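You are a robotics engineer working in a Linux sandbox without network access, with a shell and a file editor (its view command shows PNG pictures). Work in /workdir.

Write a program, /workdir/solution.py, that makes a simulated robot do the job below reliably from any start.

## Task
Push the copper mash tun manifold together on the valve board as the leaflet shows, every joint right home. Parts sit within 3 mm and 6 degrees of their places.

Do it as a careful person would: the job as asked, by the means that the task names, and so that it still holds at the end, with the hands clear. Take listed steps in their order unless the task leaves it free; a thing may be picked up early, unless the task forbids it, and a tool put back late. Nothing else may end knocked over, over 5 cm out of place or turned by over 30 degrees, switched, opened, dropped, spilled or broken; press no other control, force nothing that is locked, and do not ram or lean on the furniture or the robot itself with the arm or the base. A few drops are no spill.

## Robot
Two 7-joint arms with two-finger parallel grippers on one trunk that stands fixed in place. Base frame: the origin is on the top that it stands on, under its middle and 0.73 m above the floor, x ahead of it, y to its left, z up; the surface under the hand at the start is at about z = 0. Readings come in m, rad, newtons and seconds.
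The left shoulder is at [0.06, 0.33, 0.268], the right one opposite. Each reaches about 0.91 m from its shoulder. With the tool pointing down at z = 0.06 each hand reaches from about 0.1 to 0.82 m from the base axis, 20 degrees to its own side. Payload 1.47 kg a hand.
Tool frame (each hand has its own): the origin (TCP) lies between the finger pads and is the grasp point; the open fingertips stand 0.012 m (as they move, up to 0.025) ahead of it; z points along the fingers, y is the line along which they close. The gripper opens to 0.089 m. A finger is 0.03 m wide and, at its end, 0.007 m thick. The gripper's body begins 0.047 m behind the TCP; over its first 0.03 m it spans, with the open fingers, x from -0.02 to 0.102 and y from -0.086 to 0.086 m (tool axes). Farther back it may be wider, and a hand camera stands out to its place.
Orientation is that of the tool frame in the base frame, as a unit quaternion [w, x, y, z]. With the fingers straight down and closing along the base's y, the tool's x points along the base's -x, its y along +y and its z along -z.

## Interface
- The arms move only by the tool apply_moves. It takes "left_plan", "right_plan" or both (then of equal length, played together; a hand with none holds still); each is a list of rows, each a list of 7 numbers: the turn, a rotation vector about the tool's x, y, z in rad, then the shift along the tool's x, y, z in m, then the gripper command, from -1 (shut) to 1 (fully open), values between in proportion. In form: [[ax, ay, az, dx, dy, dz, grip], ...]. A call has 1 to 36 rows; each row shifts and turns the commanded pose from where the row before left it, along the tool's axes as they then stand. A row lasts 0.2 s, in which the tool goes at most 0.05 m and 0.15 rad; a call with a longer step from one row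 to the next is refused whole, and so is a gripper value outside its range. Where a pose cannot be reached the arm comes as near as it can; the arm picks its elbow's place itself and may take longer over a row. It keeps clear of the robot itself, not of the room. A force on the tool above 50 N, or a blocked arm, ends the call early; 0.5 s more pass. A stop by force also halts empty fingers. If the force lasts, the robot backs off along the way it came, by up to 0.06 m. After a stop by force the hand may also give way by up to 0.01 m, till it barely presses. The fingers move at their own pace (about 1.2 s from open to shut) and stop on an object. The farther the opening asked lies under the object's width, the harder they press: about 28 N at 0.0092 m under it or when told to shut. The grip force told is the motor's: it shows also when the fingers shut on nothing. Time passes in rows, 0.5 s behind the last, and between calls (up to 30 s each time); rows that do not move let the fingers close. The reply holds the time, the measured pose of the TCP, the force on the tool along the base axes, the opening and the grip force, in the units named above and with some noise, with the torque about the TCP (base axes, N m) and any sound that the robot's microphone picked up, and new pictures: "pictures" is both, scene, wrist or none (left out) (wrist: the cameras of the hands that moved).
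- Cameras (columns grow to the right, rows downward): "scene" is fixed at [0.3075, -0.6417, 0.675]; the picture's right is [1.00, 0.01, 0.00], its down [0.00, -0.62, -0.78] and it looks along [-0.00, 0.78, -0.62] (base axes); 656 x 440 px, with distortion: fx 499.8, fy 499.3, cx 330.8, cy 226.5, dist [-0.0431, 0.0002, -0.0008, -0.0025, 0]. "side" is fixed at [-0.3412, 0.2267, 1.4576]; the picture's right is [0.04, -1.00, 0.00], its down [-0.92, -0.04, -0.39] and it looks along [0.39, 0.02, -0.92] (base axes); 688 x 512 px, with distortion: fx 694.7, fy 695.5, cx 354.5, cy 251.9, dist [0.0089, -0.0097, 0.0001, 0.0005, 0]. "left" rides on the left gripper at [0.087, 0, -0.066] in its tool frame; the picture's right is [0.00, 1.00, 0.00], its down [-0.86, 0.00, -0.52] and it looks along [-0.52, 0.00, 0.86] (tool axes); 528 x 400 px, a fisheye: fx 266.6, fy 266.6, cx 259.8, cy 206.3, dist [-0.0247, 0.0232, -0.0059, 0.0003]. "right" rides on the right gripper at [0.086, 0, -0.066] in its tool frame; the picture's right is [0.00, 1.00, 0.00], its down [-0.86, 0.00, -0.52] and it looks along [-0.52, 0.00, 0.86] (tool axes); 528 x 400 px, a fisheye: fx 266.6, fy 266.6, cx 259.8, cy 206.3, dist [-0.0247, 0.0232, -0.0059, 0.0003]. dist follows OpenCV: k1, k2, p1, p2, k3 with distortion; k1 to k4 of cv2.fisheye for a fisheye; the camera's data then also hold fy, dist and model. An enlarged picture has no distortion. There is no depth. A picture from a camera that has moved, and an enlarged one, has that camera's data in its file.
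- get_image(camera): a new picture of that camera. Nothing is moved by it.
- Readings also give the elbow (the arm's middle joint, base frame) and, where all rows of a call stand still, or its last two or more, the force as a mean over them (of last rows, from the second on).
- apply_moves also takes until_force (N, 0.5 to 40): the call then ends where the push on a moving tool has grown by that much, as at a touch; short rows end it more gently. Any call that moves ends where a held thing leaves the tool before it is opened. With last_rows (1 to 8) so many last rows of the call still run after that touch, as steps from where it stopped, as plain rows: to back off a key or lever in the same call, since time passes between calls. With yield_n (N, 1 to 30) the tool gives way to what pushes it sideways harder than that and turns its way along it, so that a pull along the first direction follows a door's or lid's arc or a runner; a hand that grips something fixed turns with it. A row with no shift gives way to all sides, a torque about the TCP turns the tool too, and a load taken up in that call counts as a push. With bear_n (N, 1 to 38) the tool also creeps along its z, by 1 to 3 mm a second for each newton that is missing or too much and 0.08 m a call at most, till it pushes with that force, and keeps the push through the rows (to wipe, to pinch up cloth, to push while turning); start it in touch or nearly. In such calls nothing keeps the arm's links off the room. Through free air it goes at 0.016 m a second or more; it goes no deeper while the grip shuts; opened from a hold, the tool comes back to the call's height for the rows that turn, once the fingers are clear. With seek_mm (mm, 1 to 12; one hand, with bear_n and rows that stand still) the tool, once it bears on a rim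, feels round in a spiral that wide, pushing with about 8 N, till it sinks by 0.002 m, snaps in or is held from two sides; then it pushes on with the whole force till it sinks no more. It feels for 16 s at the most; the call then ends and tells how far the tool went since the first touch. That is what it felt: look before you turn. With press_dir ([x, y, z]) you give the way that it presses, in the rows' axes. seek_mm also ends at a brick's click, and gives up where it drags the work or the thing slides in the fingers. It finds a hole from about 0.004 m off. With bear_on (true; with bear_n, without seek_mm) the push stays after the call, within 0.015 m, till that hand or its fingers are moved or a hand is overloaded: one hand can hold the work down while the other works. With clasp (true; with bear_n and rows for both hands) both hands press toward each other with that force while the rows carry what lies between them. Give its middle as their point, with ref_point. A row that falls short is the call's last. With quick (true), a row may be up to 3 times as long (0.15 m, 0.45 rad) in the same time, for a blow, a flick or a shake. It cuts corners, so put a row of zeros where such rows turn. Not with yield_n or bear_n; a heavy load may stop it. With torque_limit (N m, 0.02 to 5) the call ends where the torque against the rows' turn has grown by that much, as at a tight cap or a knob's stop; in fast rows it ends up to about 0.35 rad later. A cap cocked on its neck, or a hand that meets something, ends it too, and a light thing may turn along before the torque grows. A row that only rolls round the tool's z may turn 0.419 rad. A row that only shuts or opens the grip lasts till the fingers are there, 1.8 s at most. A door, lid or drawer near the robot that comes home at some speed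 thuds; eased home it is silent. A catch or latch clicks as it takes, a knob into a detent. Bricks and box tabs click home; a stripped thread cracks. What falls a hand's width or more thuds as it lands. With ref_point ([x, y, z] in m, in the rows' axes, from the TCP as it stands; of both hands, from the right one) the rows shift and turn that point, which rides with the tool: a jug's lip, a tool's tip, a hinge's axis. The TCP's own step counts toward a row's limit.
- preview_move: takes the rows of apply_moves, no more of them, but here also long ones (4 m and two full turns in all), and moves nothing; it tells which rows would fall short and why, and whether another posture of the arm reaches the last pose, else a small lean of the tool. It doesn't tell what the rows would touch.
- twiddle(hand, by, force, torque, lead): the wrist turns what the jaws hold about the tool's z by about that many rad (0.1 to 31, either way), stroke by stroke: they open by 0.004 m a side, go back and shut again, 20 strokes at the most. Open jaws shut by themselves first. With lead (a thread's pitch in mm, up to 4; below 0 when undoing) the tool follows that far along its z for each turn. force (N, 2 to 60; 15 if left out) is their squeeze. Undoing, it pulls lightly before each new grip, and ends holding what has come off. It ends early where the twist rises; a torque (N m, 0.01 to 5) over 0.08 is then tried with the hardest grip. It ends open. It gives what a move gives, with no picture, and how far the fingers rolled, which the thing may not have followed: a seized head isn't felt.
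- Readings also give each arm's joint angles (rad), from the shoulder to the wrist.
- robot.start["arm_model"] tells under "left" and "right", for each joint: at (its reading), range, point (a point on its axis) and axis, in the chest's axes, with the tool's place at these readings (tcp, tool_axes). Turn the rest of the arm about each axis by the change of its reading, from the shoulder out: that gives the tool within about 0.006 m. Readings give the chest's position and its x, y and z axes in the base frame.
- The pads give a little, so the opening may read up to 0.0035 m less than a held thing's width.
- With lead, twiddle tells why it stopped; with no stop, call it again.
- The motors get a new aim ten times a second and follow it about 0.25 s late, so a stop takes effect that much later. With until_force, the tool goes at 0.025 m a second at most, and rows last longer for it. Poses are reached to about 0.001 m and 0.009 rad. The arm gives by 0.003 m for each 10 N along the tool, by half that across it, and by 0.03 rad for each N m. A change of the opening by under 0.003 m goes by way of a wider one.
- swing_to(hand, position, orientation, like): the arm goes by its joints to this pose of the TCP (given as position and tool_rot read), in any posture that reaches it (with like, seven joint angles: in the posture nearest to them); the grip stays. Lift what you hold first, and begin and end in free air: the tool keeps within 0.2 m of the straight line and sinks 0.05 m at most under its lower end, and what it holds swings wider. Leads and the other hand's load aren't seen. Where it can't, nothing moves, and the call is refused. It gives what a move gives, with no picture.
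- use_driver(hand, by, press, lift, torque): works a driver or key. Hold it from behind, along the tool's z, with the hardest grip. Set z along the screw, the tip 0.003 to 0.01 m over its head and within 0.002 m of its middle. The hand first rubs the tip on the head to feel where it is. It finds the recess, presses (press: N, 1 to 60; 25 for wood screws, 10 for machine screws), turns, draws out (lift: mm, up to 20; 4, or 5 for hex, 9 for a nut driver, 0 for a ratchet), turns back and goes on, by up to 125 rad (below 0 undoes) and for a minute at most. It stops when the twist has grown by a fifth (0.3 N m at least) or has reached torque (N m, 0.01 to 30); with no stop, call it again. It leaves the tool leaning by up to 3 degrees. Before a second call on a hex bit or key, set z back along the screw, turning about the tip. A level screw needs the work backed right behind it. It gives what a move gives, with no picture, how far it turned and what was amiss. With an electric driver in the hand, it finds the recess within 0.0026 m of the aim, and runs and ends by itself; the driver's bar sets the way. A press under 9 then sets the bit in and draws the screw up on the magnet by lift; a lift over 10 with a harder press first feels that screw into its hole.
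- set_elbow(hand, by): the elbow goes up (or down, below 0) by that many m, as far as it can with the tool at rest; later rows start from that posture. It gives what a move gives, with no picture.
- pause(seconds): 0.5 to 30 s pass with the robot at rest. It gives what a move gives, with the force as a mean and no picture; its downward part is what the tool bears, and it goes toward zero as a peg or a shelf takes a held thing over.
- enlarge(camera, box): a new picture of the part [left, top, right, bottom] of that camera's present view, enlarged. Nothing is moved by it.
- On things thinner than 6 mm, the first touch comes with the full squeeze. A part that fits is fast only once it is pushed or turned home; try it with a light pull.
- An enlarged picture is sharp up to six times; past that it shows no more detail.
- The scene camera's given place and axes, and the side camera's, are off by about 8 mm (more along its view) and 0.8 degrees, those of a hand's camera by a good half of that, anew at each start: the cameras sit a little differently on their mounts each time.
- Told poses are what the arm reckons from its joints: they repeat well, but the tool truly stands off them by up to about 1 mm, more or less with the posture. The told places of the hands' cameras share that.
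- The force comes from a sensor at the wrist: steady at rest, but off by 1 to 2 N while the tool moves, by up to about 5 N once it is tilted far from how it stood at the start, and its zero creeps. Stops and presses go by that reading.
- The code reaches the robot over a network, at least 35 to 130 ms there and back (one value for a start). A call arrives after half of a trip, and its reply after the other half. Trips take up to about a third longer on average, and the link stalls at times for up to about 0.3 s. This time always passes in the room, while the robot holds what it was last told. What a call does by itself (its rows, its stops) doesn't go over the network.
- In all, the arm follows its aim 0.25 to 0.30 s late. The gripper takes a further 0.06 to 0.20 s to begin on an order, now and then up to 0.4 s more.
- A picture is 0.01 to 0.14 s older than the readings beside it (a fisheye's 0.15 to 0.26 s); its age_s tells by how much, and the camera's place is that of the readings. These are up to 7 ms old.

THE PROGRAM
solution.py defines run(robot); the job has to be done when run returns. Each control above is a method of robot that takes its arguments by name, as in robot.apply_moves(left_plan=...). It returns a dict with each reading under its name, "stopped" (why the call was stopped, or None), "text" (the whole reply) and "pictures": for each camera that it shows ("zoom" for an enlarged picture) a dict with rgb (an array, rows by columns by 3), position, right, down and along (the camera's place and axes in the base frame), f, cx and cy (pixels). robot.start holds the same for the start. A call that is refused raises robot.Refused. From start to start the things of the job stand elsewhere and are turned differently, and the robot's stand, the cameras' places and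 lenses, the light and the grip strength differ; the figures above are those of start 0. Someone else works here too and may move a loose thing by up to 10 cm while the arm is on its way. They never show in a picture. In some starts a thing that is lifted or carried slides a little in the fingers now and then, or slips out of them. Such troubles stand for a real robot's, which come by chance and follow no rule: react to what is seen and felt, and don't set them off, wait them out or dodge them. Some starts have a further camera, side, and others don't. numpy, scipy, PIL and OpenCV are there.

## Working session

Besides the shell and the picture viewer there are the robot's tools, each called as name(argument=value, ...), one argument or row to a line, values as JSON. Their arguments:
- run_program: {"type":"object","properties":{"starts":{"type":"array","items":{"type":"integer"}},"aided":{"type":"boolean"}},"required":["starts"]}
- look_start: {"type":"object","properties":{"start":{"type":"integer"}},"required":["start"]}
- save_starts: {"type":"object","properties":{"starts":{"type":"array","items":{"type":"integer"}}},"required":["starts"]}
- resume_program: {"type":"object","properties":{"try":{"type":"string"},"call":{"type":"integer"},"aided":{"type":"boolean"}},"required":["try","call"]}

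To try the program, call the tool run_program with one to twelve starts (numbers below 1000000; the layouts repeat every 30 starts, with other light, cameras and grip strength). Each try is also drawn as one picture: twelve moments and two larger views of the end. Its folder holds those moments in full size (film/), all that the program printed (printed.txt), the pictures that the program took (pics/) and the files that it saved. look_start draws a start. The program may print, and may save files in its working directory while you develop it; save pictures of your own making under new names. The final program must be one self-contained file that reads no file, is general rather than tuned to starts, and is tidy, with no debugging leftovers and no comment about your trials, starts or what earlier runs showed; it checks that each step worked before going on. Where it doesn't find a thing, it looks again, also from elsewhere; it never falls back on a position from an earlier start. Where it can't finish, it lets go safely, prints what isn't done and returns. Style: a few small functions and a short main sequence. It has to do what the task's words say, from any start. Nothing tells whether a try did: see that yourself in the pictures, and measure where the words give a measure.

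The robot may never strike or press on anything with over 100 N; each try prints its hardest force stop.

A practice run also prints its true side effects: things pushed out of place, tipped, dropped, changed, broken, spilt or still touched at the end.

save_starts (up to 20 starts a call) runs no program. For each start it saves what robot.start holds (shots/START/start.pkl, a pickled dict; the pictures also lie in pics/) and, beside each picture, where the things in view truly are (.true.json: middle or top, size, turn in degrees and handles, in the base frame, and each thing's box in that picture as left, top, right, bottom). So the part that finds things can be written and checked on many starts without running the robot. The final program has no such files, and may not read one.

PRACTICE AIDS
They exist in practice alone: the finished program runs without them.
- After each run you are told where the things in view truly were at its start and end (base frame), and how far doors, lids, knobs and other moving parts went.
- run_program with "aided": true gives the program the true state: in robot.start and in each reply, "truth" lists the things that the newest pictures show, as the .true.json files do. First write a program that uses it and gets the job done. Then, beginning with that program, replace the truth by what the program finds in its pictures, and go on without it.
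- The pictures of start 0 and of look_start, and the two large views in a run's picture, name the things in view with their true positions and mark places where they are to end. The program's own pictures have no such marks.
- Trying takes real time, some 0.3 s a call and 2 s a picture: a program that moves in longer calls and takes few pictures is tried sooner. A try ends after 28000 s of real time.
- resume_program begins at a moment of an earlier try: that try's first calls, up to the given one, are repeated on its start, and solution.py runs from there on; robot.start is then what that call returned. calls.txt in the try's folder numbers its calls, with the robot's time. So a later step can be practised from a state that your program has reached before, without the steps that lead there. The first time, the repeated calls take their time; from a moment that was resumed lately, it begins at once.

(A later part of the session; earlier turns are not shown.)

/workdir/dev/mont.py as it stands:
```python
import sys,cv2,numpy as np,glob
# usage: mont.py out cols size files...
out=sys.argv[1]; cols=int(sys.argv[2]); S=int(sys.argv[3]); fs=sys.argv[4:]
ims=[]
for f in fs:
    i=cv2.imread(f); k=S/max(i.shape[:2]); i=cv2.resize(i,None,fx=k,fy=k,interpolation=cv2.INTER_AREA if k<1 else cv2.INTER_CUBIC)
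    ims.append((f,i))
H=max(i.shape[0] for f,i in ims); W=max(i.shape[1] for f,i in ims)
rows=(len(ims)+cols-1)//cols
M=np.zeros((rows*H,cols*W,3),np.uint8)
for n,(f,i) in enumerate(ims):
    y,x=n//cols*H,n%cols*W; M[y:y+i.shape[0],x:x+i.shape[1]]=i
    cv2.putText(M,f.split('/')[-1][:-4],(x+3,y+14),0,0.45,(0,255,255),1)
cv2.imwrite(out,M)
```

View /workdir/runs/024_start9/film.png

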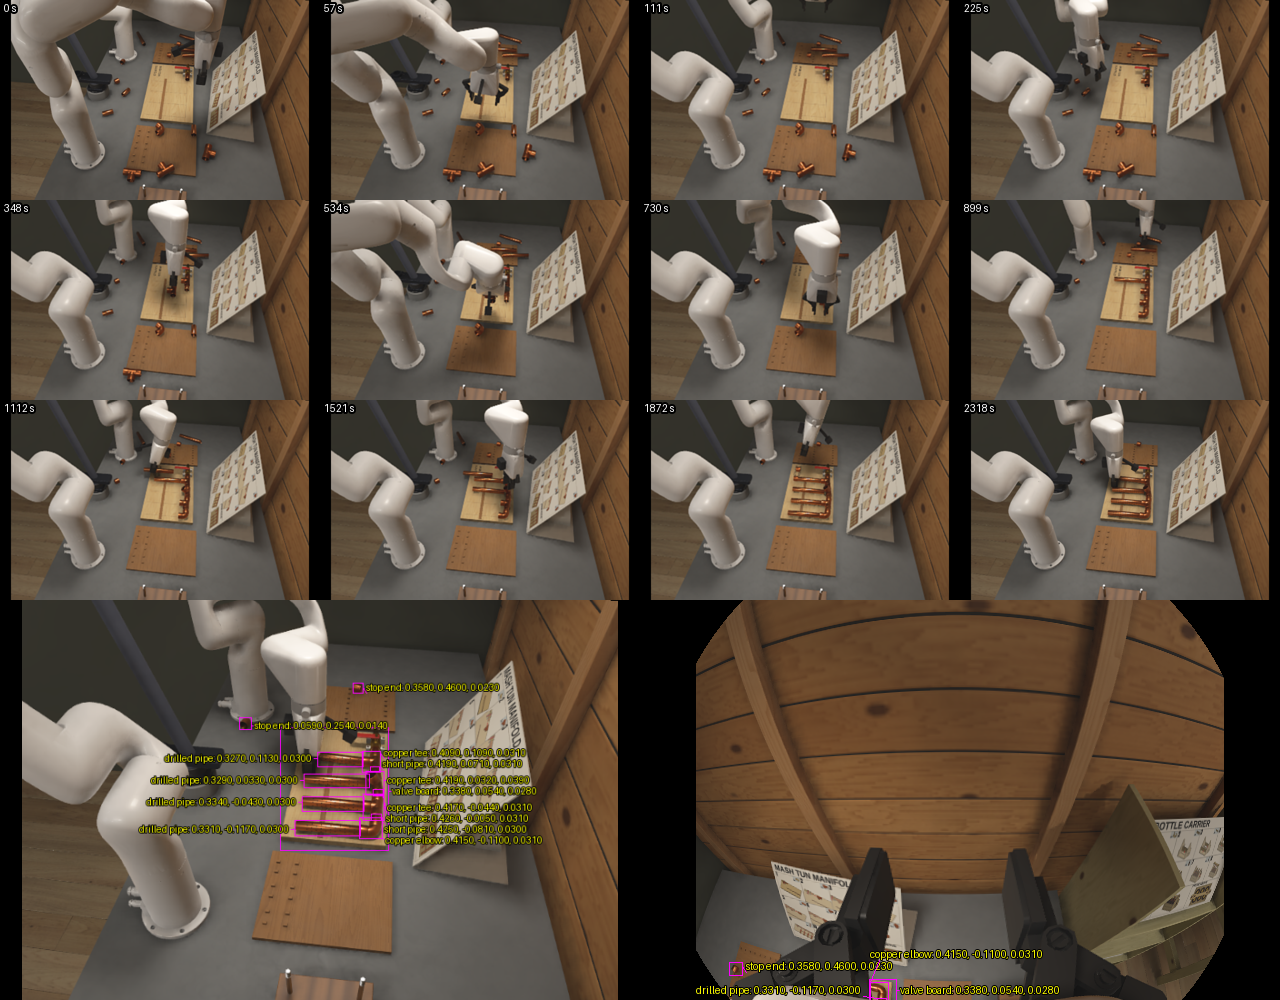

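```bash
cd /workdir && python3 dev/mont.py /tmp/m.png 3 520 runs/024_start0/dbg/0622_con_dril.jpg runs/024_start0/dbg/0636_con_dril.jpg runs/024_start0/dbg/0645_con_dril.jpg runs/024_start0/dbg/0651_rec.jpg runs/024_start0/dbg/0479_con_elbo.jpg runs/024_start0/dbg/0494_con_elbo.jpg; awk -F'[][ ]' '$2>=660 && $2<=1140' runs/024_start9/log.txt | grep -vE "creep|board err" | cut -c1-170 | grep -E "confirmed False|Step|stop|JOINED" | cut -c1-150
```

```text
[675 965s]   confirmed False drilled pipe 160/298 | drilled pipe err [-0.7  1.2  1. ] dyaw -179.7 ttilt 11
[675 965s] Step 9: the drilled pipe did not go in.
[691 986s]   stop: stopped in row 4 (left hand): FORCE
[694 990s] Step 9: the part does not come up with the hand.
[710 1014s]   stop: stopped in row 4 (left hand): FORCE
[713 1018s] Step 9: the part does not come up with the hand.
[735 1044s]   stop: stopped in row 13 (left hand): FORCE
[760 1076s]   confirmed False tee 97/210 | copper tee err [-2.7  3.9 -6. ] dyaw -0.7 ttilt 45
[760 1076s] Step 9: the joint is not where it should be.
[764 1086s]   stop: stopped in row 28 (left hand): FORCE
[792 1125s]   confirmed False tee 89/214 | copper tee err [-2.8  4.1 -6. ] dyaw -0.6 ttilt 45
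[792 1125s] Step 9: the joint is not where it should be.
[799 1144s]   stop: stopped in row 29 (left hand): FORCE
[834 1193s] JOINED 8 left 1 1.7 0:[ 0.3 -0.9]T[-0.1 -2.1  0. ]3 1:[ 0.2 -0.3]T[-1.1 -5.4  0. ]7 2:[-3.3 -7.3]T[ -2.1 -13.1   8. ]3 3:[ 0.5 -0.4]T[-3.1
[856 1225s]   stop: stopped in row 11 (left hand): FORCE
[881 1254s]   confirmed False tee 9/230 | copper tee err [-6.1  4.8 -0. ] dyaw 5.1 ttilt 0
[881 1254s] Step 10: the joint is not where it should be.
[885 1267s]   stop: stopped in row 29 (left hand): FORCE
[911 1298s]   confirmed False tee 10/230 | copper tee err [-5.9  4.6 -0. ] dyaw 5.1 ttilt 0
[911 1298s] Step 10: the joint is not where it should be.
[915 1308s]   stop: stopped in row 29 (left hand): FORCE
[943 1344s]   confirmed False tee 17/221 | copper tee err [-5.8  4.5 -0. ] dyaw 5.1 ttilt 0
[943 1344s] Step 10: the joint is not where it should be.
[950 1364s]   stop: stopped in row 29 (left hand): FORCE
[976 1398s]   confirmed False tee 7/234 | copper tee err [-6.1  4.8 -0. ] dyaw 5.1 ttilt 0
[976 1398s] Step 10: the joint is not where it should be.
[980 1408s]   stop: stopped in row 29 (left hand): FORCE
[1007 1448s] Step 10: the drilled pipe has slipped in the fingers.
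[1012 1464s]   stop: stopped in row 31 (left hand): FORCE
[1038 1498s]   confirmed False tee 15/220 | copper tee err [-6.3  5.  -0. ] dyaw 5.1 ttilt 0
[1038 1498s] Step 10: the joint is not where it should be.
[1042 1508s]   stop: stopped in row 29 (left hand): FORCE
[1081 1561s] JOINED 9 left 1 2.07 0:[ 0.3 -0.9]T[-0.1 -1.1  0. ]3 1:[ 0.2 -0.3]T[-1.1 -4.4  0. ]6 2:[-3.3 -7.3]T[ -0.8 -12.1   8. ]5 3:[ 0.5 -0.4]T[ -
[1103 1602s]   stop: stopped in row 13 (left hand): FORCE
[1138 1650s] JOINED 10 left 1 0.95 0:[ 0.3 -0.9]T[-0.1 -1.1  0. ]3 1:[ 0.2 -0.3]T[-1.1 -4.4  0. ]6 2:[-3.3 -7.3]T[ -0.8 -12.1   8. ]5 3:[ 0.5 -0.4]T[ 
```

View /tmp/m.png

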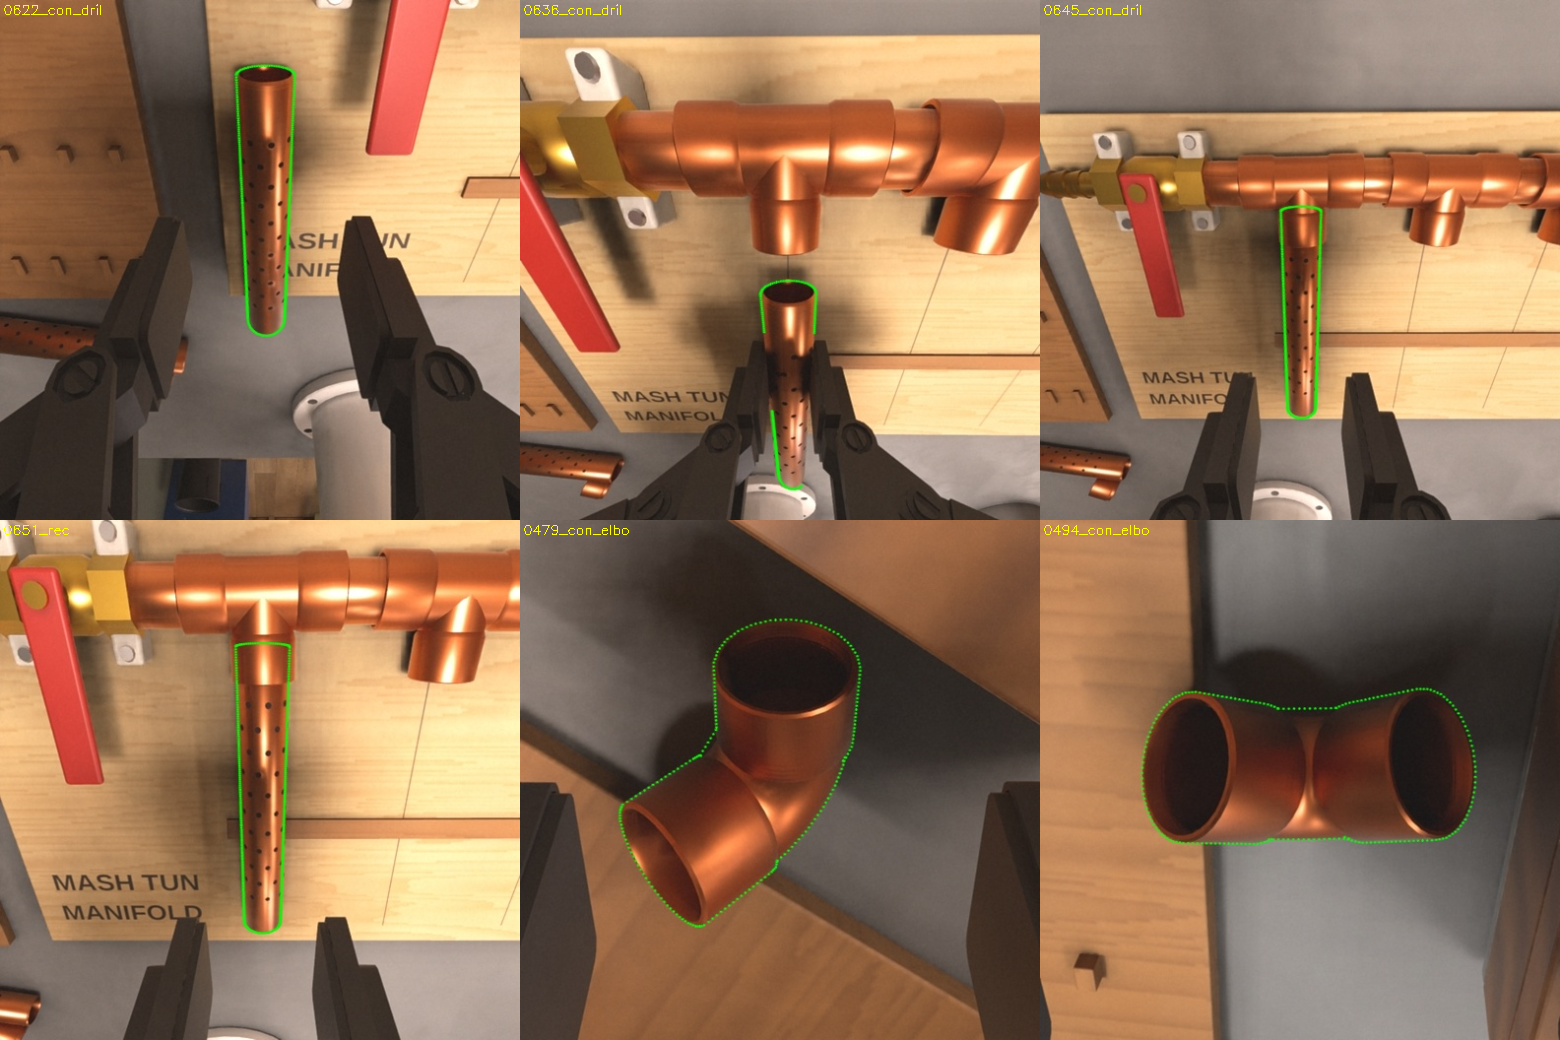

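```bash
cd /workdir && awk -F'[][ ]' '$2>=1139 && $2<=1345' runs/024_start9/log.txt | grep -vE "board err" | cut -c1-170; cd runs/024_start9/dbg; ls | awk -F_ '$1>=1170 && $1<=1340' | tr '\n' ' '
```

```text
[1145 1660s]   recognise2 0.5s stop end [0.0683 0.0868 0.0134] yaw 44 tilt 0.9 q 0.88 | stop end err [ 1.3  0.8 -0.6] dyaw 0.2 ttilt 0
[1145 1660s]   plan 0.8s left cost 0.41 w 0.027 z [ 0. -0. -1.] lay z [ 0.02  0.   -1.  ]
[1149 1673s]   confirmed True stop end 114/130 | stop end err [-0.2 -0.8 -0.6] dyaw -0.7 ttilt 0
[1154 1680s]     creep miss [ 0.3 -0.2 -0.2] F [-0.1  0.2  0. ]
[1161 1690s]   stop: stopped in row 11 (left hand): FORCE
[1163 1692s] FETCHED stop end [0.0463 0.1551 0.0131]
[1168 1696s]   recognise2 0.5s stop end [0.2621 0.1539 0.0308] yaw 1 tilt 3.2 q 0.90 | stop end err [-0.9 -0.1 -0.2] dyaw -0.2 ttilt 0
[1172 1700s]   confirmed True stop end 107/128 | stop end err [-1.  -0.5 -0.2] dyaw 0.6 ttilt 0
[1177 1707s]     creep miss [-0.1  0.1 -0.1] F [-0.2  0.2  0.2]
[1184 1713s]     creep miss [ 0.6  0.3 -0. ] F [-0.2  0.1  0.1]
[1186 1714s]   confirmed True stop end 44/64 | stop end err [-2.1 -1.3  0.4] dyaw -1.8 ttilt 0
[1186 1714s] Step 12: the stop end has slipped in the fingers.
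[1190 1724s]   stop: stopped in row 28 (left hand): FORCE
[1198 1731s]   recognise2 0.5s stop end [0.2621 0.1526 0.03  ] yaw 1 tilt 3.1 q 0.91 | stop end err [-0.9 -0.4 -1. ] dyaw 0.4 ttilt 0
[1202 1736s]   confirmed True stop end 110/126 | stop end err [-2.   0.2 -0.2] dyaw 0.8 ttilt 0
[1207 1743s]     creep miss [ 0.7  0.2 -0.5] F [0.3 0.2 0.3]
[1214 1750s]     creep miss [-0.2  0.8  0.5] F [-0.   0.2  0.2]
[1216 1751s]   confirmed True stop end 60/68 | stop end err [-1.9 -0.6 -0.1] dyaw -0.4 ttilt 0
[1216 1751s]   confirmed True drilled pipe 67/100 | drilled pipe err [0.7 1.1 1. ] dyaw 0.9 ttilt 11
[1217 1753s]     creep miss [ 0.4 -0.6 -0. ] F [0.1 0.5 0.2]
[1218 1754s]     creep miss [-0.5  0.6 -0.1] F [0.2 0.1 0.1]
[1219 1758s]     creep miss [ 0.2 -0.8  0.1] F [0.1 0.2 0.3]
[1220 1761s]     creep miss [-0.8 -0.3  0.4] F [-5.2  1.5 -0.7]
[1225 1766s]   confirmed True drilled pipe 109/125 | drilled pipe err [-5.1 -0.   1. ] dyaw 1.0 ttilt 11
[1225 1766s]   confirmed True stop end 93/103 | stop end err [-0.3 -0.1 -0. ] dyaw 0.2 ttilt 0
[1225 1766s] Step 12: the stop end did not go in.
[1234 1775s] Step 12: the stop end is no longer where it was.
[1240 1780s]   recognise2 0.5s stop end [0.307  0.3363 0.0227] yaw -4 tilt 0.2 q 0.87 | stop end err [-1.   1.3 -0.3] dyaw 0.3 ttilt 0
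[1240 1780s]   plan 1.0s left cost 0.25 w 0.027 z [-0. -0. -1.] lay z [ 0.  0. -1.]
[1244 1788s]   confirmed True stop end 114/130 | stop end err [-1.9 -0.5 -0.3] dyaw -0.3 ttilt 0
[1249 1795s]     creep miss [ 0.2 -0.  -0.4] F [-0.4  0.3  0.7]
[1256 1804s]   stop: stopped in row 12 (left hand): FORCE
[1258 1807s] FETCHED stop end [0.0796 0.1545 0.0132]
[1263 1810s]   recognise2 0.6s stop end [0.263  0.1867 0.0315] yaw 1 tilt 3.7 q 0.86 | stop end err [-0.  -0.3  0.5] dyaw 0.1 ttilt 0
[1267 1814s]   confirmed True stop end 115/130 | stop end err [-0.7 -0.4 -0.2] dyaw -0.2 ttilt 0
[1272 1821s]     creep miss [-0.   0.  -0.1] F [-0.   0.3  0. ]
[1279 1831s]     creep miss [ 0.1 -0.2 -0.5] F [-0.2  0.2  0.1]
[1281 1832s]   confirmed True stop end 45/64 | stop end err [-1.8 -0.3  0.4] dyaw 4.7 ttilt 1
[1281 1832s]   confirmed True drilled pipe 123/168 | drilled pipe err [-5.3 -0.   1. ] dyaw 0.7 ttilt 11
[1282 1833s]     creep miss [-0.6 -0.4  0. ] F [-0.1  0.2 -0.1]
[1283 1834s]     creep miss [ 0.5  0.4 -0. ] F [ 0.   0.4 -0.6]
[1284 1838s]   stop: stopped in row 17 (left hand): FORCE
[1284 1838s]     creep miss [-8.5  0.2  0.1] F [-2.1 -0.2 -0.8]
[1291 1849s]     creep miss [-0.1  0.2 -0.2] F [ 0.1  0.6 -0. ]
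[1293 1850s]   confirmed True stop end 41/62 | stop end err [-1.9 -0.9  0.4] dyaw 0.9 ttilt 1
[1293 1850s] Step 12: the stop end has slipped in the fingers.
[1297 1860s]   stop: stopped in row 28 (left hand): FORCE
[1305 1869s]   recognise2 0.5s stop end [0.2632 0.1846 0.031 ] yaw 0 tilt 3.7 q 0.91 | stop end err [-0.8 -0.4  0. ] dyaw -0.6 ttilt 0
[1309 1874s]   confirmed True stop end 112/127 | stop end err [-2.1  0.1 -0.2] dyaw 0.1 ttilt 0
[1314 1882s]     creep miss [-0.2  0.8 -0.1] F [0.3 0.4 0.2]
[1321 1888s]     creep miss [ 0.2  0.8 -0. ] F [0.  0.4 0.1]
[1323 1890s]   confirmed True stop end 61/68 | stop end err [-1.7 -0.1  0.1] dyaw 0.3 ttilt 1
[1323 1890s]   confirmed True drilled pipe 128/168 | drilled pipe err [-6.5  0.2  1. ] dyaw 0.9 ttilt 11
[1324 1891s]     creep miss [ 0.3 -0.5 -0.3] F [0.3 0.2 0. ]
[1325 1892s]     creep miss [-0.4  0.2  0.4] F [-0.3  0.  -1.4]
[1326 1896s]   stop: stopped in row 17 (left hand): FORCE
[1326 1896s]     creep miss [-9.4 -1.2  2.6] F [-2.4  0.3 -0.3]
[1333 1904s]     creep miss [-0.1  0.4  0.7] F [0.1 0.3 0.1]
[1335 1905s]   confirmed True stop end 61/68 | stop end err [-1.8  0.1  0.4] dyaw -0.5 ttilt 0
[1335 1905s]   confirmed True drilled pipe 90/125 | drilled pipe err [-6.7  0.9  1. ] dyaw 0.6 ttilt 11
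[1336 1906s]     creep miss [ 0.7  0.4 -0.2] F [0.3 0.1 0. ]
[1337 1908s]     creep miss [-0.3  0.1  0.2] F [0.3 0.4 0. ]
[1338 1911s]   stop: stopped in row 16 (left hand): FORCE
[1338 1911s]     creep miss [-9.7 -2.   2.4] F [-1.6  0.4 -0.3]
[1339 1914s] Step 12: the stop end catches on the rim.
[1343 1924s]   stop: stopped in row 28 (left hand): FORCE
1172_con_stop.jpg 1186_con_stop.jpg 1198_rec.jpg 1202_con_stop.jpg 1216_con_dril.jpg 1216_con_stop.jpg 1225_con_dril.jpg 1225_con_stop.jpg 1231_rec.jpg 1231_rec.pkl 1240_rec.jpg 1244_con_stop.jpg 1263_rec.jpg 1267_con_stop.jpg 1281_con_dril.jpg 1281_con_stop.jpg 1293_con_stop.jpg 1305_rec.jpg 1309_con_stop.jpg 1323_con_dril.jpg 1323_con_stop.jpg 1335_con_dril.jpg 1335_con_stop.jpg 
```

```bash
cd /workdir/runs/024_start9/dbg; python3 /workdir/dev/mont.py /tmp/m.png 3 520 1172_con_stop.jpg 1186_con_stop.jpg 1216_con_dril.jpg 1225_con_dril.jpg 1225_con_stop.jpg 1281_con_dril.jpg; ls ../pics | tail -5; ls ../pics | wc -l
```

```text
981_zoom.png
984_zoom.json
984_zoom.png
988_zoom.json
988_zoom.png
618
```

View /tmp/m.png

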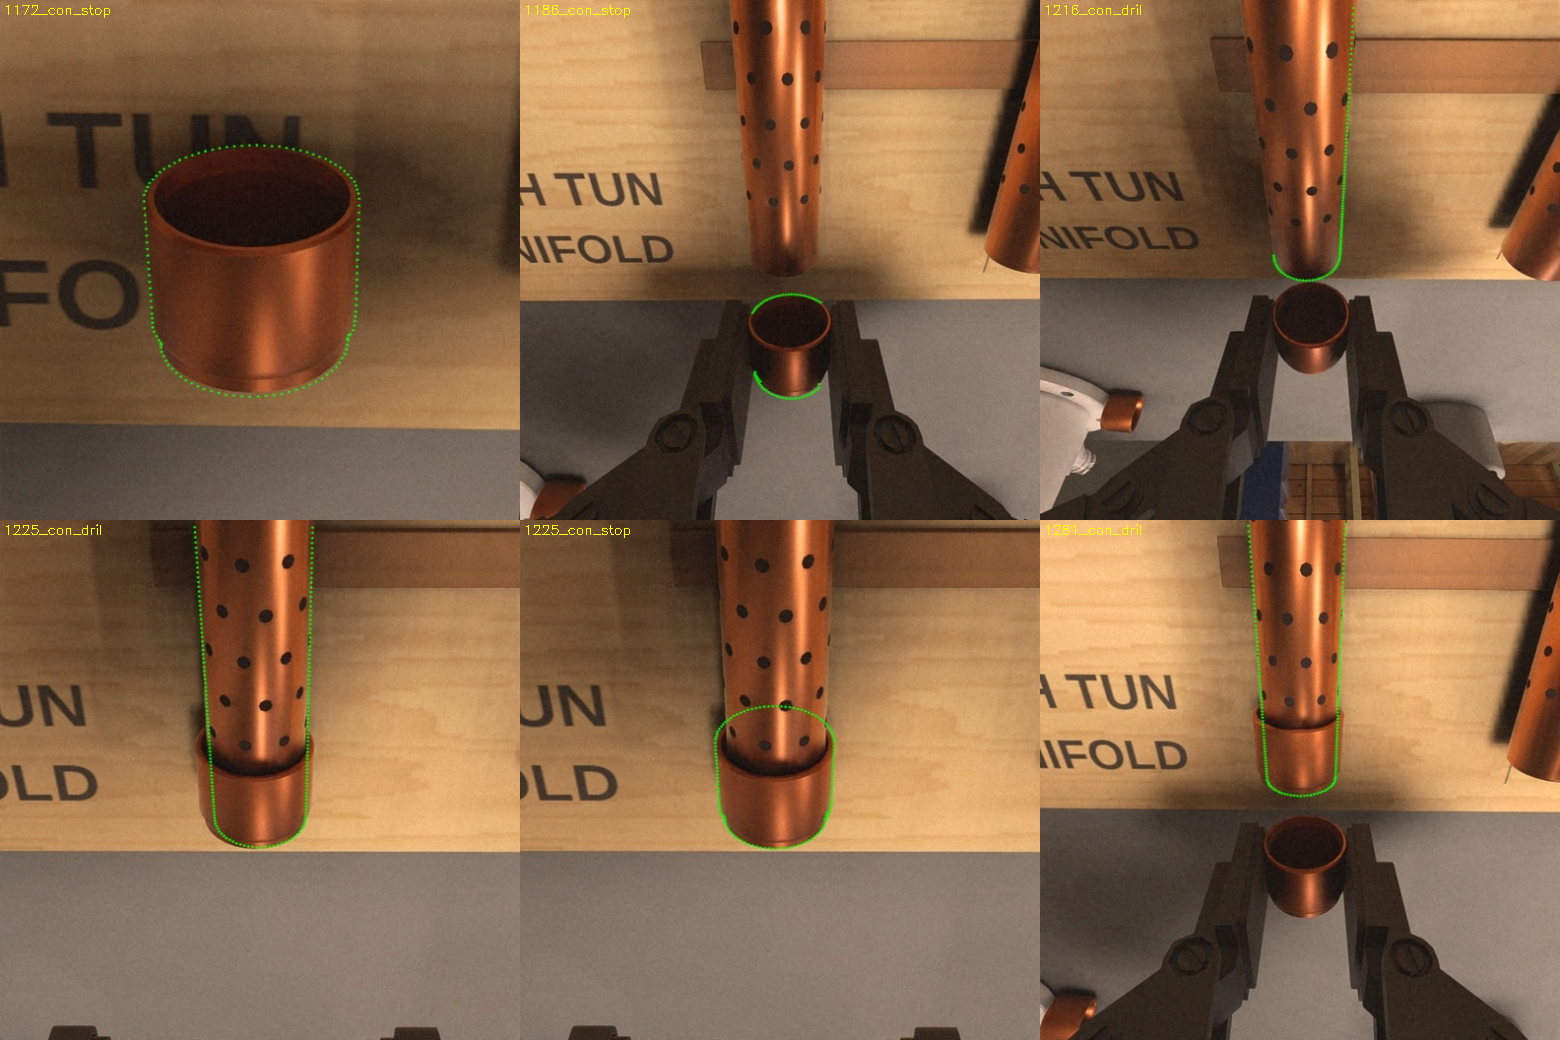

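```bash
cd /workdir && grep -E "JOINED (6|7|8|9)" runs/024_start8/log.txt | sed -E 's/ ([0-9]+:\[)/\n    \1/g' | cut -c1-100 | paste -sd' ' | sed -E 's/ +/ /g; s/ (\[[0-9]+ [0-9]+s\])/\n\1/g'; grep -E "JOINED 7" runs/024_start9/log.txt; awk -F'[][ ]' '$2>=560 && $2<=766' runs/024_start8/log.txt | grep -vE "board err" | cut -c1-150
```

```text
[519 682s] JOINED 6 right -1 0.63 0:[-0.1 0. ]T[ 0.6 -0.2 0. ]0 1:[-0.2 0.5]T[ 1.3 -0.1 -1. ]0 2:[ 0.3 -0.1]T[ 1.6 -0.5 0. ]0 3:[ 0.2 -0.9]T[ 1.3 -0.4 -1. ]0 4:[ 1.2 -0.7]T[ 1.6 -0.8 0. ]0 5:[1.8 0.5]T[ 2.3 0.3 -1. ]0 6:[1.8 0.1]T[2.9 0.1 0. ]0
[592 804s] JOINED 7 right 1 1.91 0:[ 1. -0.6]T[ 0.6 -0.2 0. ]0 1:[-0.2 0.5]T[ 0.3 -1.1 -1. ]0 2:[ 0.3 -0.1]T[ 0.6 -0.5 0. ]0 3:[ 0.2 -0.9]T[ 1.3 -0.4 -1. ]0 4:[ 1.2 -0.7]T[ 1.6 -0.8 0. ]0 5:[1.8 0.5]T[ 2.3 0.3 -1. ]0 6:[1.8 0.1]T[1.9 0.1 0. ]0 7:[0.3 1.1]T[-0.1 1.2 -1. ]0
[652 894s] JOINED 8 right 1 1.75 0:[ 1. -0.6]T[ 0.7 -1.2 0. ]0 1:[-0.2 0.5]T[ 1.3 -1.1 -1. ]1 2:[ 0.7 -2. ]T[ 1.7 -1.5 0. ]0 3:[ 0.2 -0.9]T[ 1.3 -1.4 -1. ]-2 4:[ 1.2 -0.7]T[ 1.5 -0.8 0. ]-1 5:[1.8 0.5]T[ 1.3 -0.7 -1. ]0 6:[1.8 0.1]T[1.9 0.1 0. ]0 7:[0.3 1.1]T[-0.1 1.2 -1. ]0 8:[2.5 0.5]T[ 2.2 1.3 -1. ]0
[708 972s] JOINED 9 right -1 1.27 0:[ 1. -0.6]T[ 0.7 -1.2 0. ]0 1:[-0.2 0.5]T[ 1.3 -1.1 -1. ]0 2:[ 0.7 -2. ]T[ 1.7 -1.5 0. ]0 3:[ 0.2 -0.9]T[ 0.3 -1.4 -1. ]-1 4:[-0.6 -0.5]T[-0.2 -1.8 0. ]1 5:[1.8 0.5]T[ 0.3 -1.7 -1. ]-2 6:[1.8 0.1]T[ 0.6 -0.7 0. ]-2 7:[0.3 1.1]T[-0.1 1.2 -1. ]0 8:[2.5 0.5]T[ 2.2 1.3 -1. ]0 9:[ 2. -1.2]T[ 1.6 -0.8 -1. ]0
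[619 883s] JOINED 7 left 1 1.28 0:[ 0.3 -0.9]T[ 0.7 -1.1  0. ]2 1:[ 0.2 -0.3]T[-0.1 -2.4 -1. ]0 2:[ 1.  -0.5]T[ 0.2 -2.1  0. ]-1 3:[ 0.5 -0.4]T[ 0.9 -1.4 -1. ]-1 4:[ 1.4 -0.5]T[ 1.2 -1.1  0. ]-1 5:[ 2.  -0.8]T[ 0.9 -0.4 -1. ]0 6:[ 1.9 -0.7]T[ 1.6 -0.1  0. ]0 7:[ 1.7 -0.9]T[ 1.9 -0.6 -1. ]1
[561 764s]   recognise2 3.2s drilled pipe [ 0.3873 -0.4382  0.0267] yaw 89 tilt 0.0 q 0.77 | drilled pipe err [-0.7  0.8 -1.3] dyaw -179.8 ttilt 169
[565 769s]   confirmed True tee 183/214 | copper tee err [-1.   0.3 -0. ] dyaw 0.2 ttilt 0
[569 773s]   confirmed True drilled pipe 261/368 | drilled pipe err [-0.5  0.6  0.5] dyaw -179.7 ttilt 169
[574 780s]     creep miss [-0.2  0.3  0.7] F [-0.2 -0.3  1.6]
[581 788s]     creep miss [-0.4 -0.2  0.7] F [ 0.5 -0.5  1.5]
[583 789s]   confirmed True drilled pipe 41/50 | drilled pipe err [-0.9 -0.4  0.5] dyaw -179.6 ttilt 169
[584 791s]     creep miss [-0.2  0.5  0. ] F [ 0.6 -0.2  1.5]
[585 792s]     creep miss [ 0.9 -0.6  0. ] F [ 0.4 -0.3  1.7]
[586 798s]     creep miss [-0.7  0.4  0.1] F [ 0.8 -1.4  1. ]
[587 801s]     creep miss [ 0.6  0.7 -0.1] F [ 0.4 -0.8  1.8]
[592 804s]   confirmed True tee 122/150 | copper tee err [-1.4 -0.5 -0. ] dyaw -0.2 ttilt 0
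[592 804s]   confirmed True drilled pipe 206/298 | drilled pipe err [-1.3  0.1  1. ] dyaw 179.7 ttilt 169
[592 804s] JOINED 7 right 1 1.91 0:[ 1.  -0.6]T[ 0.6 -0.2  0. ]0 1:[-0.2  0.5]T[ 0.3 -1.1 -1. ]0 2:[ 0.3 -0.1]T[ 0.6 -0.5  0. ]0 3:[ 0.2 -0.9]T[ 1.3 -
[598 810s]   recognise2 0.6s drilled pipe [ 0.1391 -0.0143  0.0104] yaw 49 tilt 0.4 q 0.86 | drilled pipe err [-0.9 -0.3 -0.6] dyaw 179.9 ttilt 0
[598 810s]   plan 8.9s right cost 0.23 w 0.022 z [ 0. -0. -1.] lay z [-0.01  0.   -1.  ]
[602 829s]   confirmed True drilled pipe 274/368 | drilled pipe err [ 0.5  1.  -0.6] dyaw 179.8 ttilt 0
[607 836s]     creep miss [ 0.3 -0.1  1.3] F [-0.9  0.2  1.7]
[614 847s]   stop: stopped in row 12 (right hand): FORCE
[616 849s] FETCHED drilled pipe [0.115  0.1555 0.0101]
[621 854s]   recognise2 3.0s drilled pipe [ 0.4282 -0.4432  0.0278] yaw 179 tilt 0.9 q 0.79 | drilled pipe err [-1.8 -0.2 -0.2] dyaw -179.9 ttilt 11
[625 860s]   confirmed True tee 193/212 | copper tee err [-1.4 -0.9 -0. ] dyaw -0.2 ttilt 0
[629 864s]   confirmed True drilled pipe 263/328 | drilled pipe err [0.  0.1 0.5] dyaw -179.9 ttilt 11
[634 871s]     creep miss [-1.  -0.4  0.4] F [ 0.3 -0.8  1.8]
[641 878s]     creep miss [-0.  -0.   0.4] F [ 0.6 -1.1  1.8]
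[643 879s]   confirmed True drilled pipe 39/42 | drilled pipe err [-0.2 -0.8  0.6] dyaw 178.5 ttilt 10
[644 881s]     creep miss [-0.2 -0.1  0.4] F [ 0.5 -0.3  1.8]
[645 882s]     creep miss [-0.  -0.2 -0.3] F [ 0.5 -0.5  1.8]
[646 888s]     creep miss [0.5 0.3 0.1] F [ 0.8 -1.9  0.3]
[647 891s]     creep miss [-0.3  0.5 -0. ] F [ 1.3 -0.8  1. ]
[652 894s]   confirmed True tee 120/149 | copper tee err [-1.7  0.2 -0. ] dyaw 0.2 ttilt 0
[652 894s]   confirmed True drilled pipe 199/295 | drilled pipe err [-1.5  0.   1. ] dyaw -179.8 ttilt 11
[652 894s] JOINED 8 right 1 1.75 0:[ 1.  -0.6]T[ 0.7 -1.2  0. ]0 1:[-0.2  0.5]T[ 1.3 -1.1 -1. ]1 2:[ 0.7 -2. ]T[ 1.7 -1.5  0. ]0 3:[ 0.2 -0.9]T[ 1.3 -
[658 901s]   recognise2 0.6s drilled pipe [0.3868 0.1047 0.0189] yaw -180 tilt 0.2 q 0.80 | drilled pipe err [-1.2 -0.3 -1.1] dyaw -180.0 ttilt 4
[658 901s]   plan 0.7s right cost 0.37 w 0.022 z [ 0. -0. -1.] lay z [ 0. -0. -1.]
[662 908s]   confirmed True drilled pipe 281/368 | drilled pipe err [-0.8 -0.4 -1.1] dyaw -180.0 ttilt 4
[667 915s]     creep miss [-0.3  0.5  0.8] F [ 0.5 -0.6  1.9]
[674 927s]   stop: stopped in row 12 (right hand): FORCE
[676 929s] FETCHED drilled pipe [0.0474 0.1563 0.0096]
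[681 932s]   recognise2 3.1s drilled pipe [ 0.4299 -0.3754  0.0272] yaw 179 tilt 0.4 q 0.78 | drilled pipe err [-2.1 -0.4 -0.8] dyaw 179.9 ttilt 11
[685 939s]   confirmed True drilled pipe 259/368 | drilled pipe err [-1.1 -0.2  0.5] dyaw -0.1 ttilt 11
[690 946s]     creep miss [ 0.1 -0.   0.1] F [ 0.4 -0.4  1.9]
[697 956s]     creep miss [-0.1  0.1  0.8] F [-0.4  0.5  1.8]
[699 957s]   confirmed True drilled pipe 72/80 | drilled pipe err [0.1 0.2 0.5] dyaw -0.3 ttilt 11
[699 957s]   confirmed True tee 200/232 | copper tee err [ 0.3  0.4 -0. ] dyaw 0.4 ttilt 0
[700 959s]     creep miss [-0.1  0.4 -0.3] F [-0.2  0.6  1.8]
[701 960s]     creep miss [ 0.4  0.5 -0.1] F [-0.2  0.7  1.7]
[702 966s]     creep miss [ 0.2 -0.5  0.1] F [-0.5  0.6  1.9]
[703 969s]     creep miss [-0.6  0.7  0. ] F [-0.7  0.2  1.1]
[708 972s]   confirmed True tee 147/191 | copper tee err [ 0.8  0.  -0. ] dyaw 0.2 ttilt 0
[708 972s]   confirmed True drilled pipe 177/294 | drilled pipe err [-0.9  0.2  1. ] dyaw 0.2 ttilt 11
[708 972s] JOINED 9 right -1 1.27 0:[ 1.  -0.6]T[ 0.7 -1.2  0. ]0 1:[-0.2  0.5]T[ 1.3 -1.1 -1. ]0 2:[ 0.7 -2. ]T[ 1.7 -1.5  0. ]0 3:[ 0.2 -0.9]T[ 0.3 
[714 979s]   recognise2 3.0s drilled pipe [0.4076 0.217  0.0155] yaw 91 tilt 4.5 q 0.76 | drilled pipe err [-0.4 -1.  -1.5] dyaw 0.6 ttilt 12
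[714 979s]   plan 0.8s right cost 0.67 w 0.022 z [-0.01  0.52 -0.85] lay z [-0.59  0.01 -0.81]
[718 991s]   confirmed True drilled pipe 253/368 | drilled pipe err [-0.4  3.5 -1.5] dyaw 1.0 ttilt 12
[723 998s]     creep miss [ 0.6 -0.5  0.2] F [ 0.8 -0.6  2.2]
[731 1011s]   stop: stopped in row 14 (right hand): FORCE
[733 1013s] FETCHED drilled pipe [0.0469 0.1163 0.0094]
[739 1018s]   recognise2 3.1s drilled pipe [ 0.3912 -0.3729  0.0274] yaw -1 tilt 0.7 q 0.77 | drilled pipe err [-1.8  0.1 -0.6] dyaw 179.8 ttilt 11
[743 1025s]   confirmed True drilled pipe 267/349 | drilled pipe err [-1.2  0.2  0.5] dyaw 179.9 ttilt 11
[748 1031s]     creep miss [ 0.2 -0.   0.1] F [ 0.6 -0.5  2.2]
[755 1040s]     creep miss [ 0.8 -0.7  0.8] F [-0.4  0.6  2. ]
[757 1041s]   confirmed True drilled pipe 68/79 | drilled pipe err [0.9 0.3 0.7] dyaw 179.7 ttilt 11
[757 1041s]   confirmed True elbow 154/179 | copper elbow err [ 0.4  0.6 -0. ] dyaw 0.3 ttilt 0
[758 1043s]     creep miss [-0.3  0.1 -0.2] F [-0.6  0.5  2. ]
[759 1044s]     creep miss [-0.2  0.3  0.1] F [-0.5  0.5  1.9]
[760 1050s]     creep miss [ 0.7 -0.2  0.5] F [-0.5  0.1  1.1]
[761 1053s]     creep miss [-0.2 -0.9 -0.2] F [-0.6  0.5  2.2]
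[766 1056s]   confirmed True elbow 104/150 | copper elbow err [-0.1 -0.1 -0. ] dyaw 0.1 ttilt 0
[766 1056s]   confirmed False drilled pipe 112/302 | drilled pipe err [ 0.5 -1.6  1. ] dyaw -179.8 ttilt 11
[766 1056s] Step 11: the drilled pipe did not go in.
```

```bash
cd /workdir && awk -F'[][ ]' '$2>=337 && $2<=420' runs/024_start6/log.txt | cut -c1-170; awk -F'[][ ]' '$2>=535' runs/024_start6/log.txt | cut -c1-170;  grep -E "recognise1" runs/024_start6/log.txt | head -22 | cut -c1-170
```

```text
[337 499s]   confirmed True tee 181/229 | copper tee err [ 1.1 -0.1 -0. ] dyaw 0.6 ttilt 0
[337 499s]   confirmed True short pipe 72/88 | short pipe err [1.2 0.3 1.3] dyaw 0.9 ttilt 12
[337 499s] JOINED 3 right 1 0.89 0:[ 0.2 -0.2]T[ 0.2 -0.4  0. ]0 1:[-1.7 -0.7]T[ 1.1 -0.6 -1. ]0 2:[0.6 0.2]T[ 1.1 -0.3  0. ]0 3:[ 0.8 -0. ]T[ 1.  -0.5 -2. ]0
[343 506s]   recognise2 0.7s tee [ 0.1598 -0.7051  0.0127] yaw 149 tilt 0.2 q 0.90 | copper tee err [ 0.3 -1.6 -1.3] dyaw 0.0 ttilt 0
[343 506s]   plan 0.7s right cost 0.24 w 0.044 z [ 0.  0. -1.] lay z [ 0.  0. -1.]
[347 516s]   confirmed True tee 242/258 | copper tee err [-0.7  0.2 -1.3] dyaw 0.1 ttilt 0
[352 523s]     creep miss [-0.1  0.2 -0.2] F [-0.8 -0.3  0.5]
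[355 527s]   stop: stopped (right hand): the held thing left the tool
[355 527s] Step 5: the tee has slipped.
[362 534s]   recognise1 1.0s tee [ 0.2541 -0.8647  0.0124] yaw 83 tilt 47.4 q 0.84 | copper tee err [ 0.3  0.1 -1.1] dyaw -179.8 ttilt 135
[385 566s]   recognise2 1.7s tee [ 0.2536 -0.8656  0.0135] yaw 83 tilt 49.3 q 0.82 | copper tee err [-0.1 -1.   0.2] dyaw -179.6 ttilt 135
[385 566s]   plan 4.6s right cost 0.61 w 0.062 z [ 0.    0.01 -1.  ] lay z [ 0.57 -0.03 -0.82]
[389 583s]   confirmed True tee 193/227 | copper tee err [ 1.8 -0.2  0.2] dyaw -179.4 ttilt 135
[394 590s]     creep miss [0.3 0.2 0. ] F [0.5 0.8 0.6]
[397 594s]   stop: stopped (right hand): the held thing left the tool
[397 594s] Step 5: the tee has slipped.
[404 601s]   recognise1 1.8s tee [ 0.189  -0.9245  0.0117] yaw -6 tilt 1.1 q 0.78 | copper tee err [-0.  -1.8 -2.4] dyaw 0.6 ttilt 0
[535 790s]   confirmed True tee 184/233 | copper tee err [ 1.  -0.7 -0. ] dyaw 0.8 ttilt 0
[535 790s]   confirmed True short pipe 73/90 | short pipe err [1.4 0.4 1.3] dyaw 1.6 ttilt 12
[535 790s] JOINED 5 right 1 0.89 0:[ 0.2 -0.2]T[ 0.2 -0.4  0. ]0 1:[-1.7 -0.7]T[ 1.1 -0.6 -1. ]0 2:[0.6 0.2]T[ 1.1 -0.3  0. ]0 3:[0.8 0.1]T[ 1.1 -1.5 -1. ]1 4:[ 1.6 -0.6]
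[541 798s]   recognise2 0.6s elbow [ 0.5108 -0.6842  0.0141] yaw -102 tilt 0.2 q 0.92 | copper elbow err [ 1.5 -0.6  0.1] dyaw -0.3 ttilt 0
[541 798s]   plan 0.6s right cost 0.40 w 0.044 z [-0.  0. -1.] lay z [ 0.  0. -1.]
[545 805s]   confirmed True elbow 194/204 | copper elbow err [ 0.9 -0.6  0.1] dyaw -0.3 ttilt 0
[550 813s]     creep miss [-0.2 -0.1  0.3] F [ 0.9 -0.6  0.6]
[552 816s]   stop: stopped in row 3 (right hand): the held thing left the tool
[552 816s] Step 7: the elbow has slipped.
[553 817s]   stop: stopped in row 1 (right hand): the held thing left the tool
[553 817s] Not done: the elbow has slipped. 6 of 15 parts are fitted.
[553 817s] END real 636 cpu 58
[64 93s]   recognise1 0.5s tee [ 0.1586 -0.7031  0.0118] yaw 149 tilt 2.0 q 0.85 | copper tee err [-0.9  0.4 -2.5] dyaw 0.1 ttilt 0
[65 93s]   recognise1 0.5s tee [ 0.516 -0.579  0.011] yaw -157 tilt 0.8 q 0.90 | copper tee err [ 1.4  1.9 -3.1] dyaw 0.0 ttilt 0
[66 93s]   recognise1 0.5s tee [ 0.3285 -0.5813  0.0222] yaw 17 tilt 1.2 q 0.91 | copper tee err [-1.   1.1 -0.7] dyaw 0.1 ttilt 0
[67 93s]   recognise1 0.5s elbow [ 0.5098 -0.6822  0.0126] yaw -102 tilt 0.3 q 0.91 | copper elbow err [ 0.5  1.4 -1.5] dyaw -0.2 ttilt 0
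[68 93s]   recognise1 0.4s short pipe [ 0.0928 -0.5884  0.0097] yaw -91 tilt 3.4 q 0.95 | short pipe err [-1.2  0.6 -1.3] dyaw -177.7 ttilt 0
[72 98s]   recognise1 0.4s short pipe [ 0.0987 -0.4402  0.0105] yaw -17 tilt 3.3 q 0.89 | short pipe err [-1.3 -0.2 -0.5] dyaw 179.8 ttilt 0
[73 98s]   recognise1 0.4s short pipe [ 0.4496 -0.5167  0.0178] yaw -156 tilt 2.9 q 0.90 | short pipe err [ 0.6  1.3 -2.2] dyaw 179.5 ttilt 0
[73 98s]   recognise1 1.8s [ 0.461 -0.513  0.017]
[77 105s]   recognise1 0.3s stop end [ 0.1699 -0.178   0.0123] yaw 57 tilt 3.5 q 0.86 | stop end err [-1.1  2.  -1.7] dyaw -2.2 ttilt 0
[81 111s]   recognise1 0.6s drilled pipe [ 0.4445 -0.0092  0.0189] yaw 3 tilt 0.4 q 0.89 | drilled pipe err [ 0.5  0.8 -1.1] dyaw -180.0 ttilt 7
[81 111s]   recognise1 0.6s drilled pipe [0.4009 0.0403 0.0184] yaw 4 tilt 2.4 q 0.90 | drilled pipe err [ 1.9  1.3 -1.6] dyaw 1.7 ttilt 4
[81 111s]   recognise1 2.5s [ 0.459 -0.015  0.017]
[82 111s]   recognise1 1.6s stop end [0.1825 0.0166 0.0049] yaw -5 tilt 59.6 q 0.77 | stop end err [-2.5  3.6 -9.1] dyaw 23.3 ttilt 0
[83 111s]   recognise1 1.6s stop end [ 0.1148 -0.0288  0.0069] yaw -171 tilt 1.9 q 0.79 | stop end err [-3.2  1.2 -7.1] dyaw 0.8 ttilt 0
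[87 122s]   recognise1 0.4s drilled pipe [0.4    0.0924 0.0154] yaw 3 tilt 1.7 q 0.93 | drilled pipe err [ 3.   1.4 -4.6] dyaw 0.6 ttilt 4
[88 122s]   recognise1 1.6s stop end [0.1001 0.1238 0.0091] yaw -137 tilt 0.8 q 0.80 | stop end err [-1.9  0.8 -4.9] dyaw 0.4 ttilt 0
[90 122s]   recognise1 0.3s short pipe [0.3616 0.2263 0.0223] yaw 147 tilt 1.4 q 0.82 | drilled pipe err [ 42.6 -32.7  11.3] dyaw 179.9 ttilt 0
[95 131s]   recognise1 2.0s short pipe [0.2756 0.288  0.0127] yaw -33 tilt 2.2 q 0.80 | drilled pipe err [-43.4  29.    1.7] dyaw 0.3 ttilt 0
[95 131s]   recognise1 2.0s short pipe [0.3156 0.2624 0.0137] yaw 147 tilt 0.1 q 0.76 | drilled pipe err [-3.4  3.4  2.7] dyaw -179.6 ttilt 0
[95 131s]   recognise1 1.8s [0.299 0.272 0.017]
[362 534s]   recognise1 1.0s tee [ 0.2541 -0.8647  0.0124] yaw 83 tilt 47.4 q 0.84 | copper tee err [ 0.3  0.1 -1.1] dyaw -179.8 ttilt 135
[404 601s]   recognise1 1.8s tee [ 0.189  -0.9245  0.0117] yaw -6 tilt 1.1 q 0.78 | copper tee err [-0.  -1.8 -2.4] dyaw 0.6 ttilt 0
```

```bash
cd /workdir && sed -n '350,364p;393,400p' runs/024_start6/calls.txt | cut -c1-220; ls runs/024_start6/pics | grep -E "right|left" | grep png | sort -n | sed -n '17,40p' | tr '\n' ' '; ls runs/024_start6/film
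```

```text
350 520.3 s apply_moves
351 521.8 s apply_moves
352 523.0 s apply_moves
353 524.5 s apply_moves
354 525.8 s apply_moves
355 526.7 s swing_to
356 528.0 s apply_moves
357 529.3 s apply_moves
358 530.2 s apply_moves
359 532.8 s swing_to
360 534.0 s pause
361 534.1 s get_image
362 534.4 s enlarge
363 536.8 s swing_to
364 538.0 s pause
393 588.9 s apply_moves
394 590.1 s apply_moves
395 591.6 s apply_moves
396 592.9 s apply_moves
397 593.8 s swing_to
398 595.0 s apply_moves
399 596.3 s apply_moves
400 597.2 s apply_moves
061_left.png 065_left.png 069_left.png 072_left.png 077_right.png 086_right.png 092_right.png 097_right.png 104_right.png 113_left.png 140_right.png 167_right.png 180_right.png 204_right.png 230_right.png 243_right.png 265_right.png 291_right.png 304_right.png 341_right.png 366_right.png 379_right.png 405_right.png 409_right.png 00_0s.png
01_38s.png
02_62s.png
03_103s.png
04_153s.png
05_190s.png
06_270s.png
07_335s.png
08_465s.png
09_646s.png
10_716s.png
11_817s.png
```

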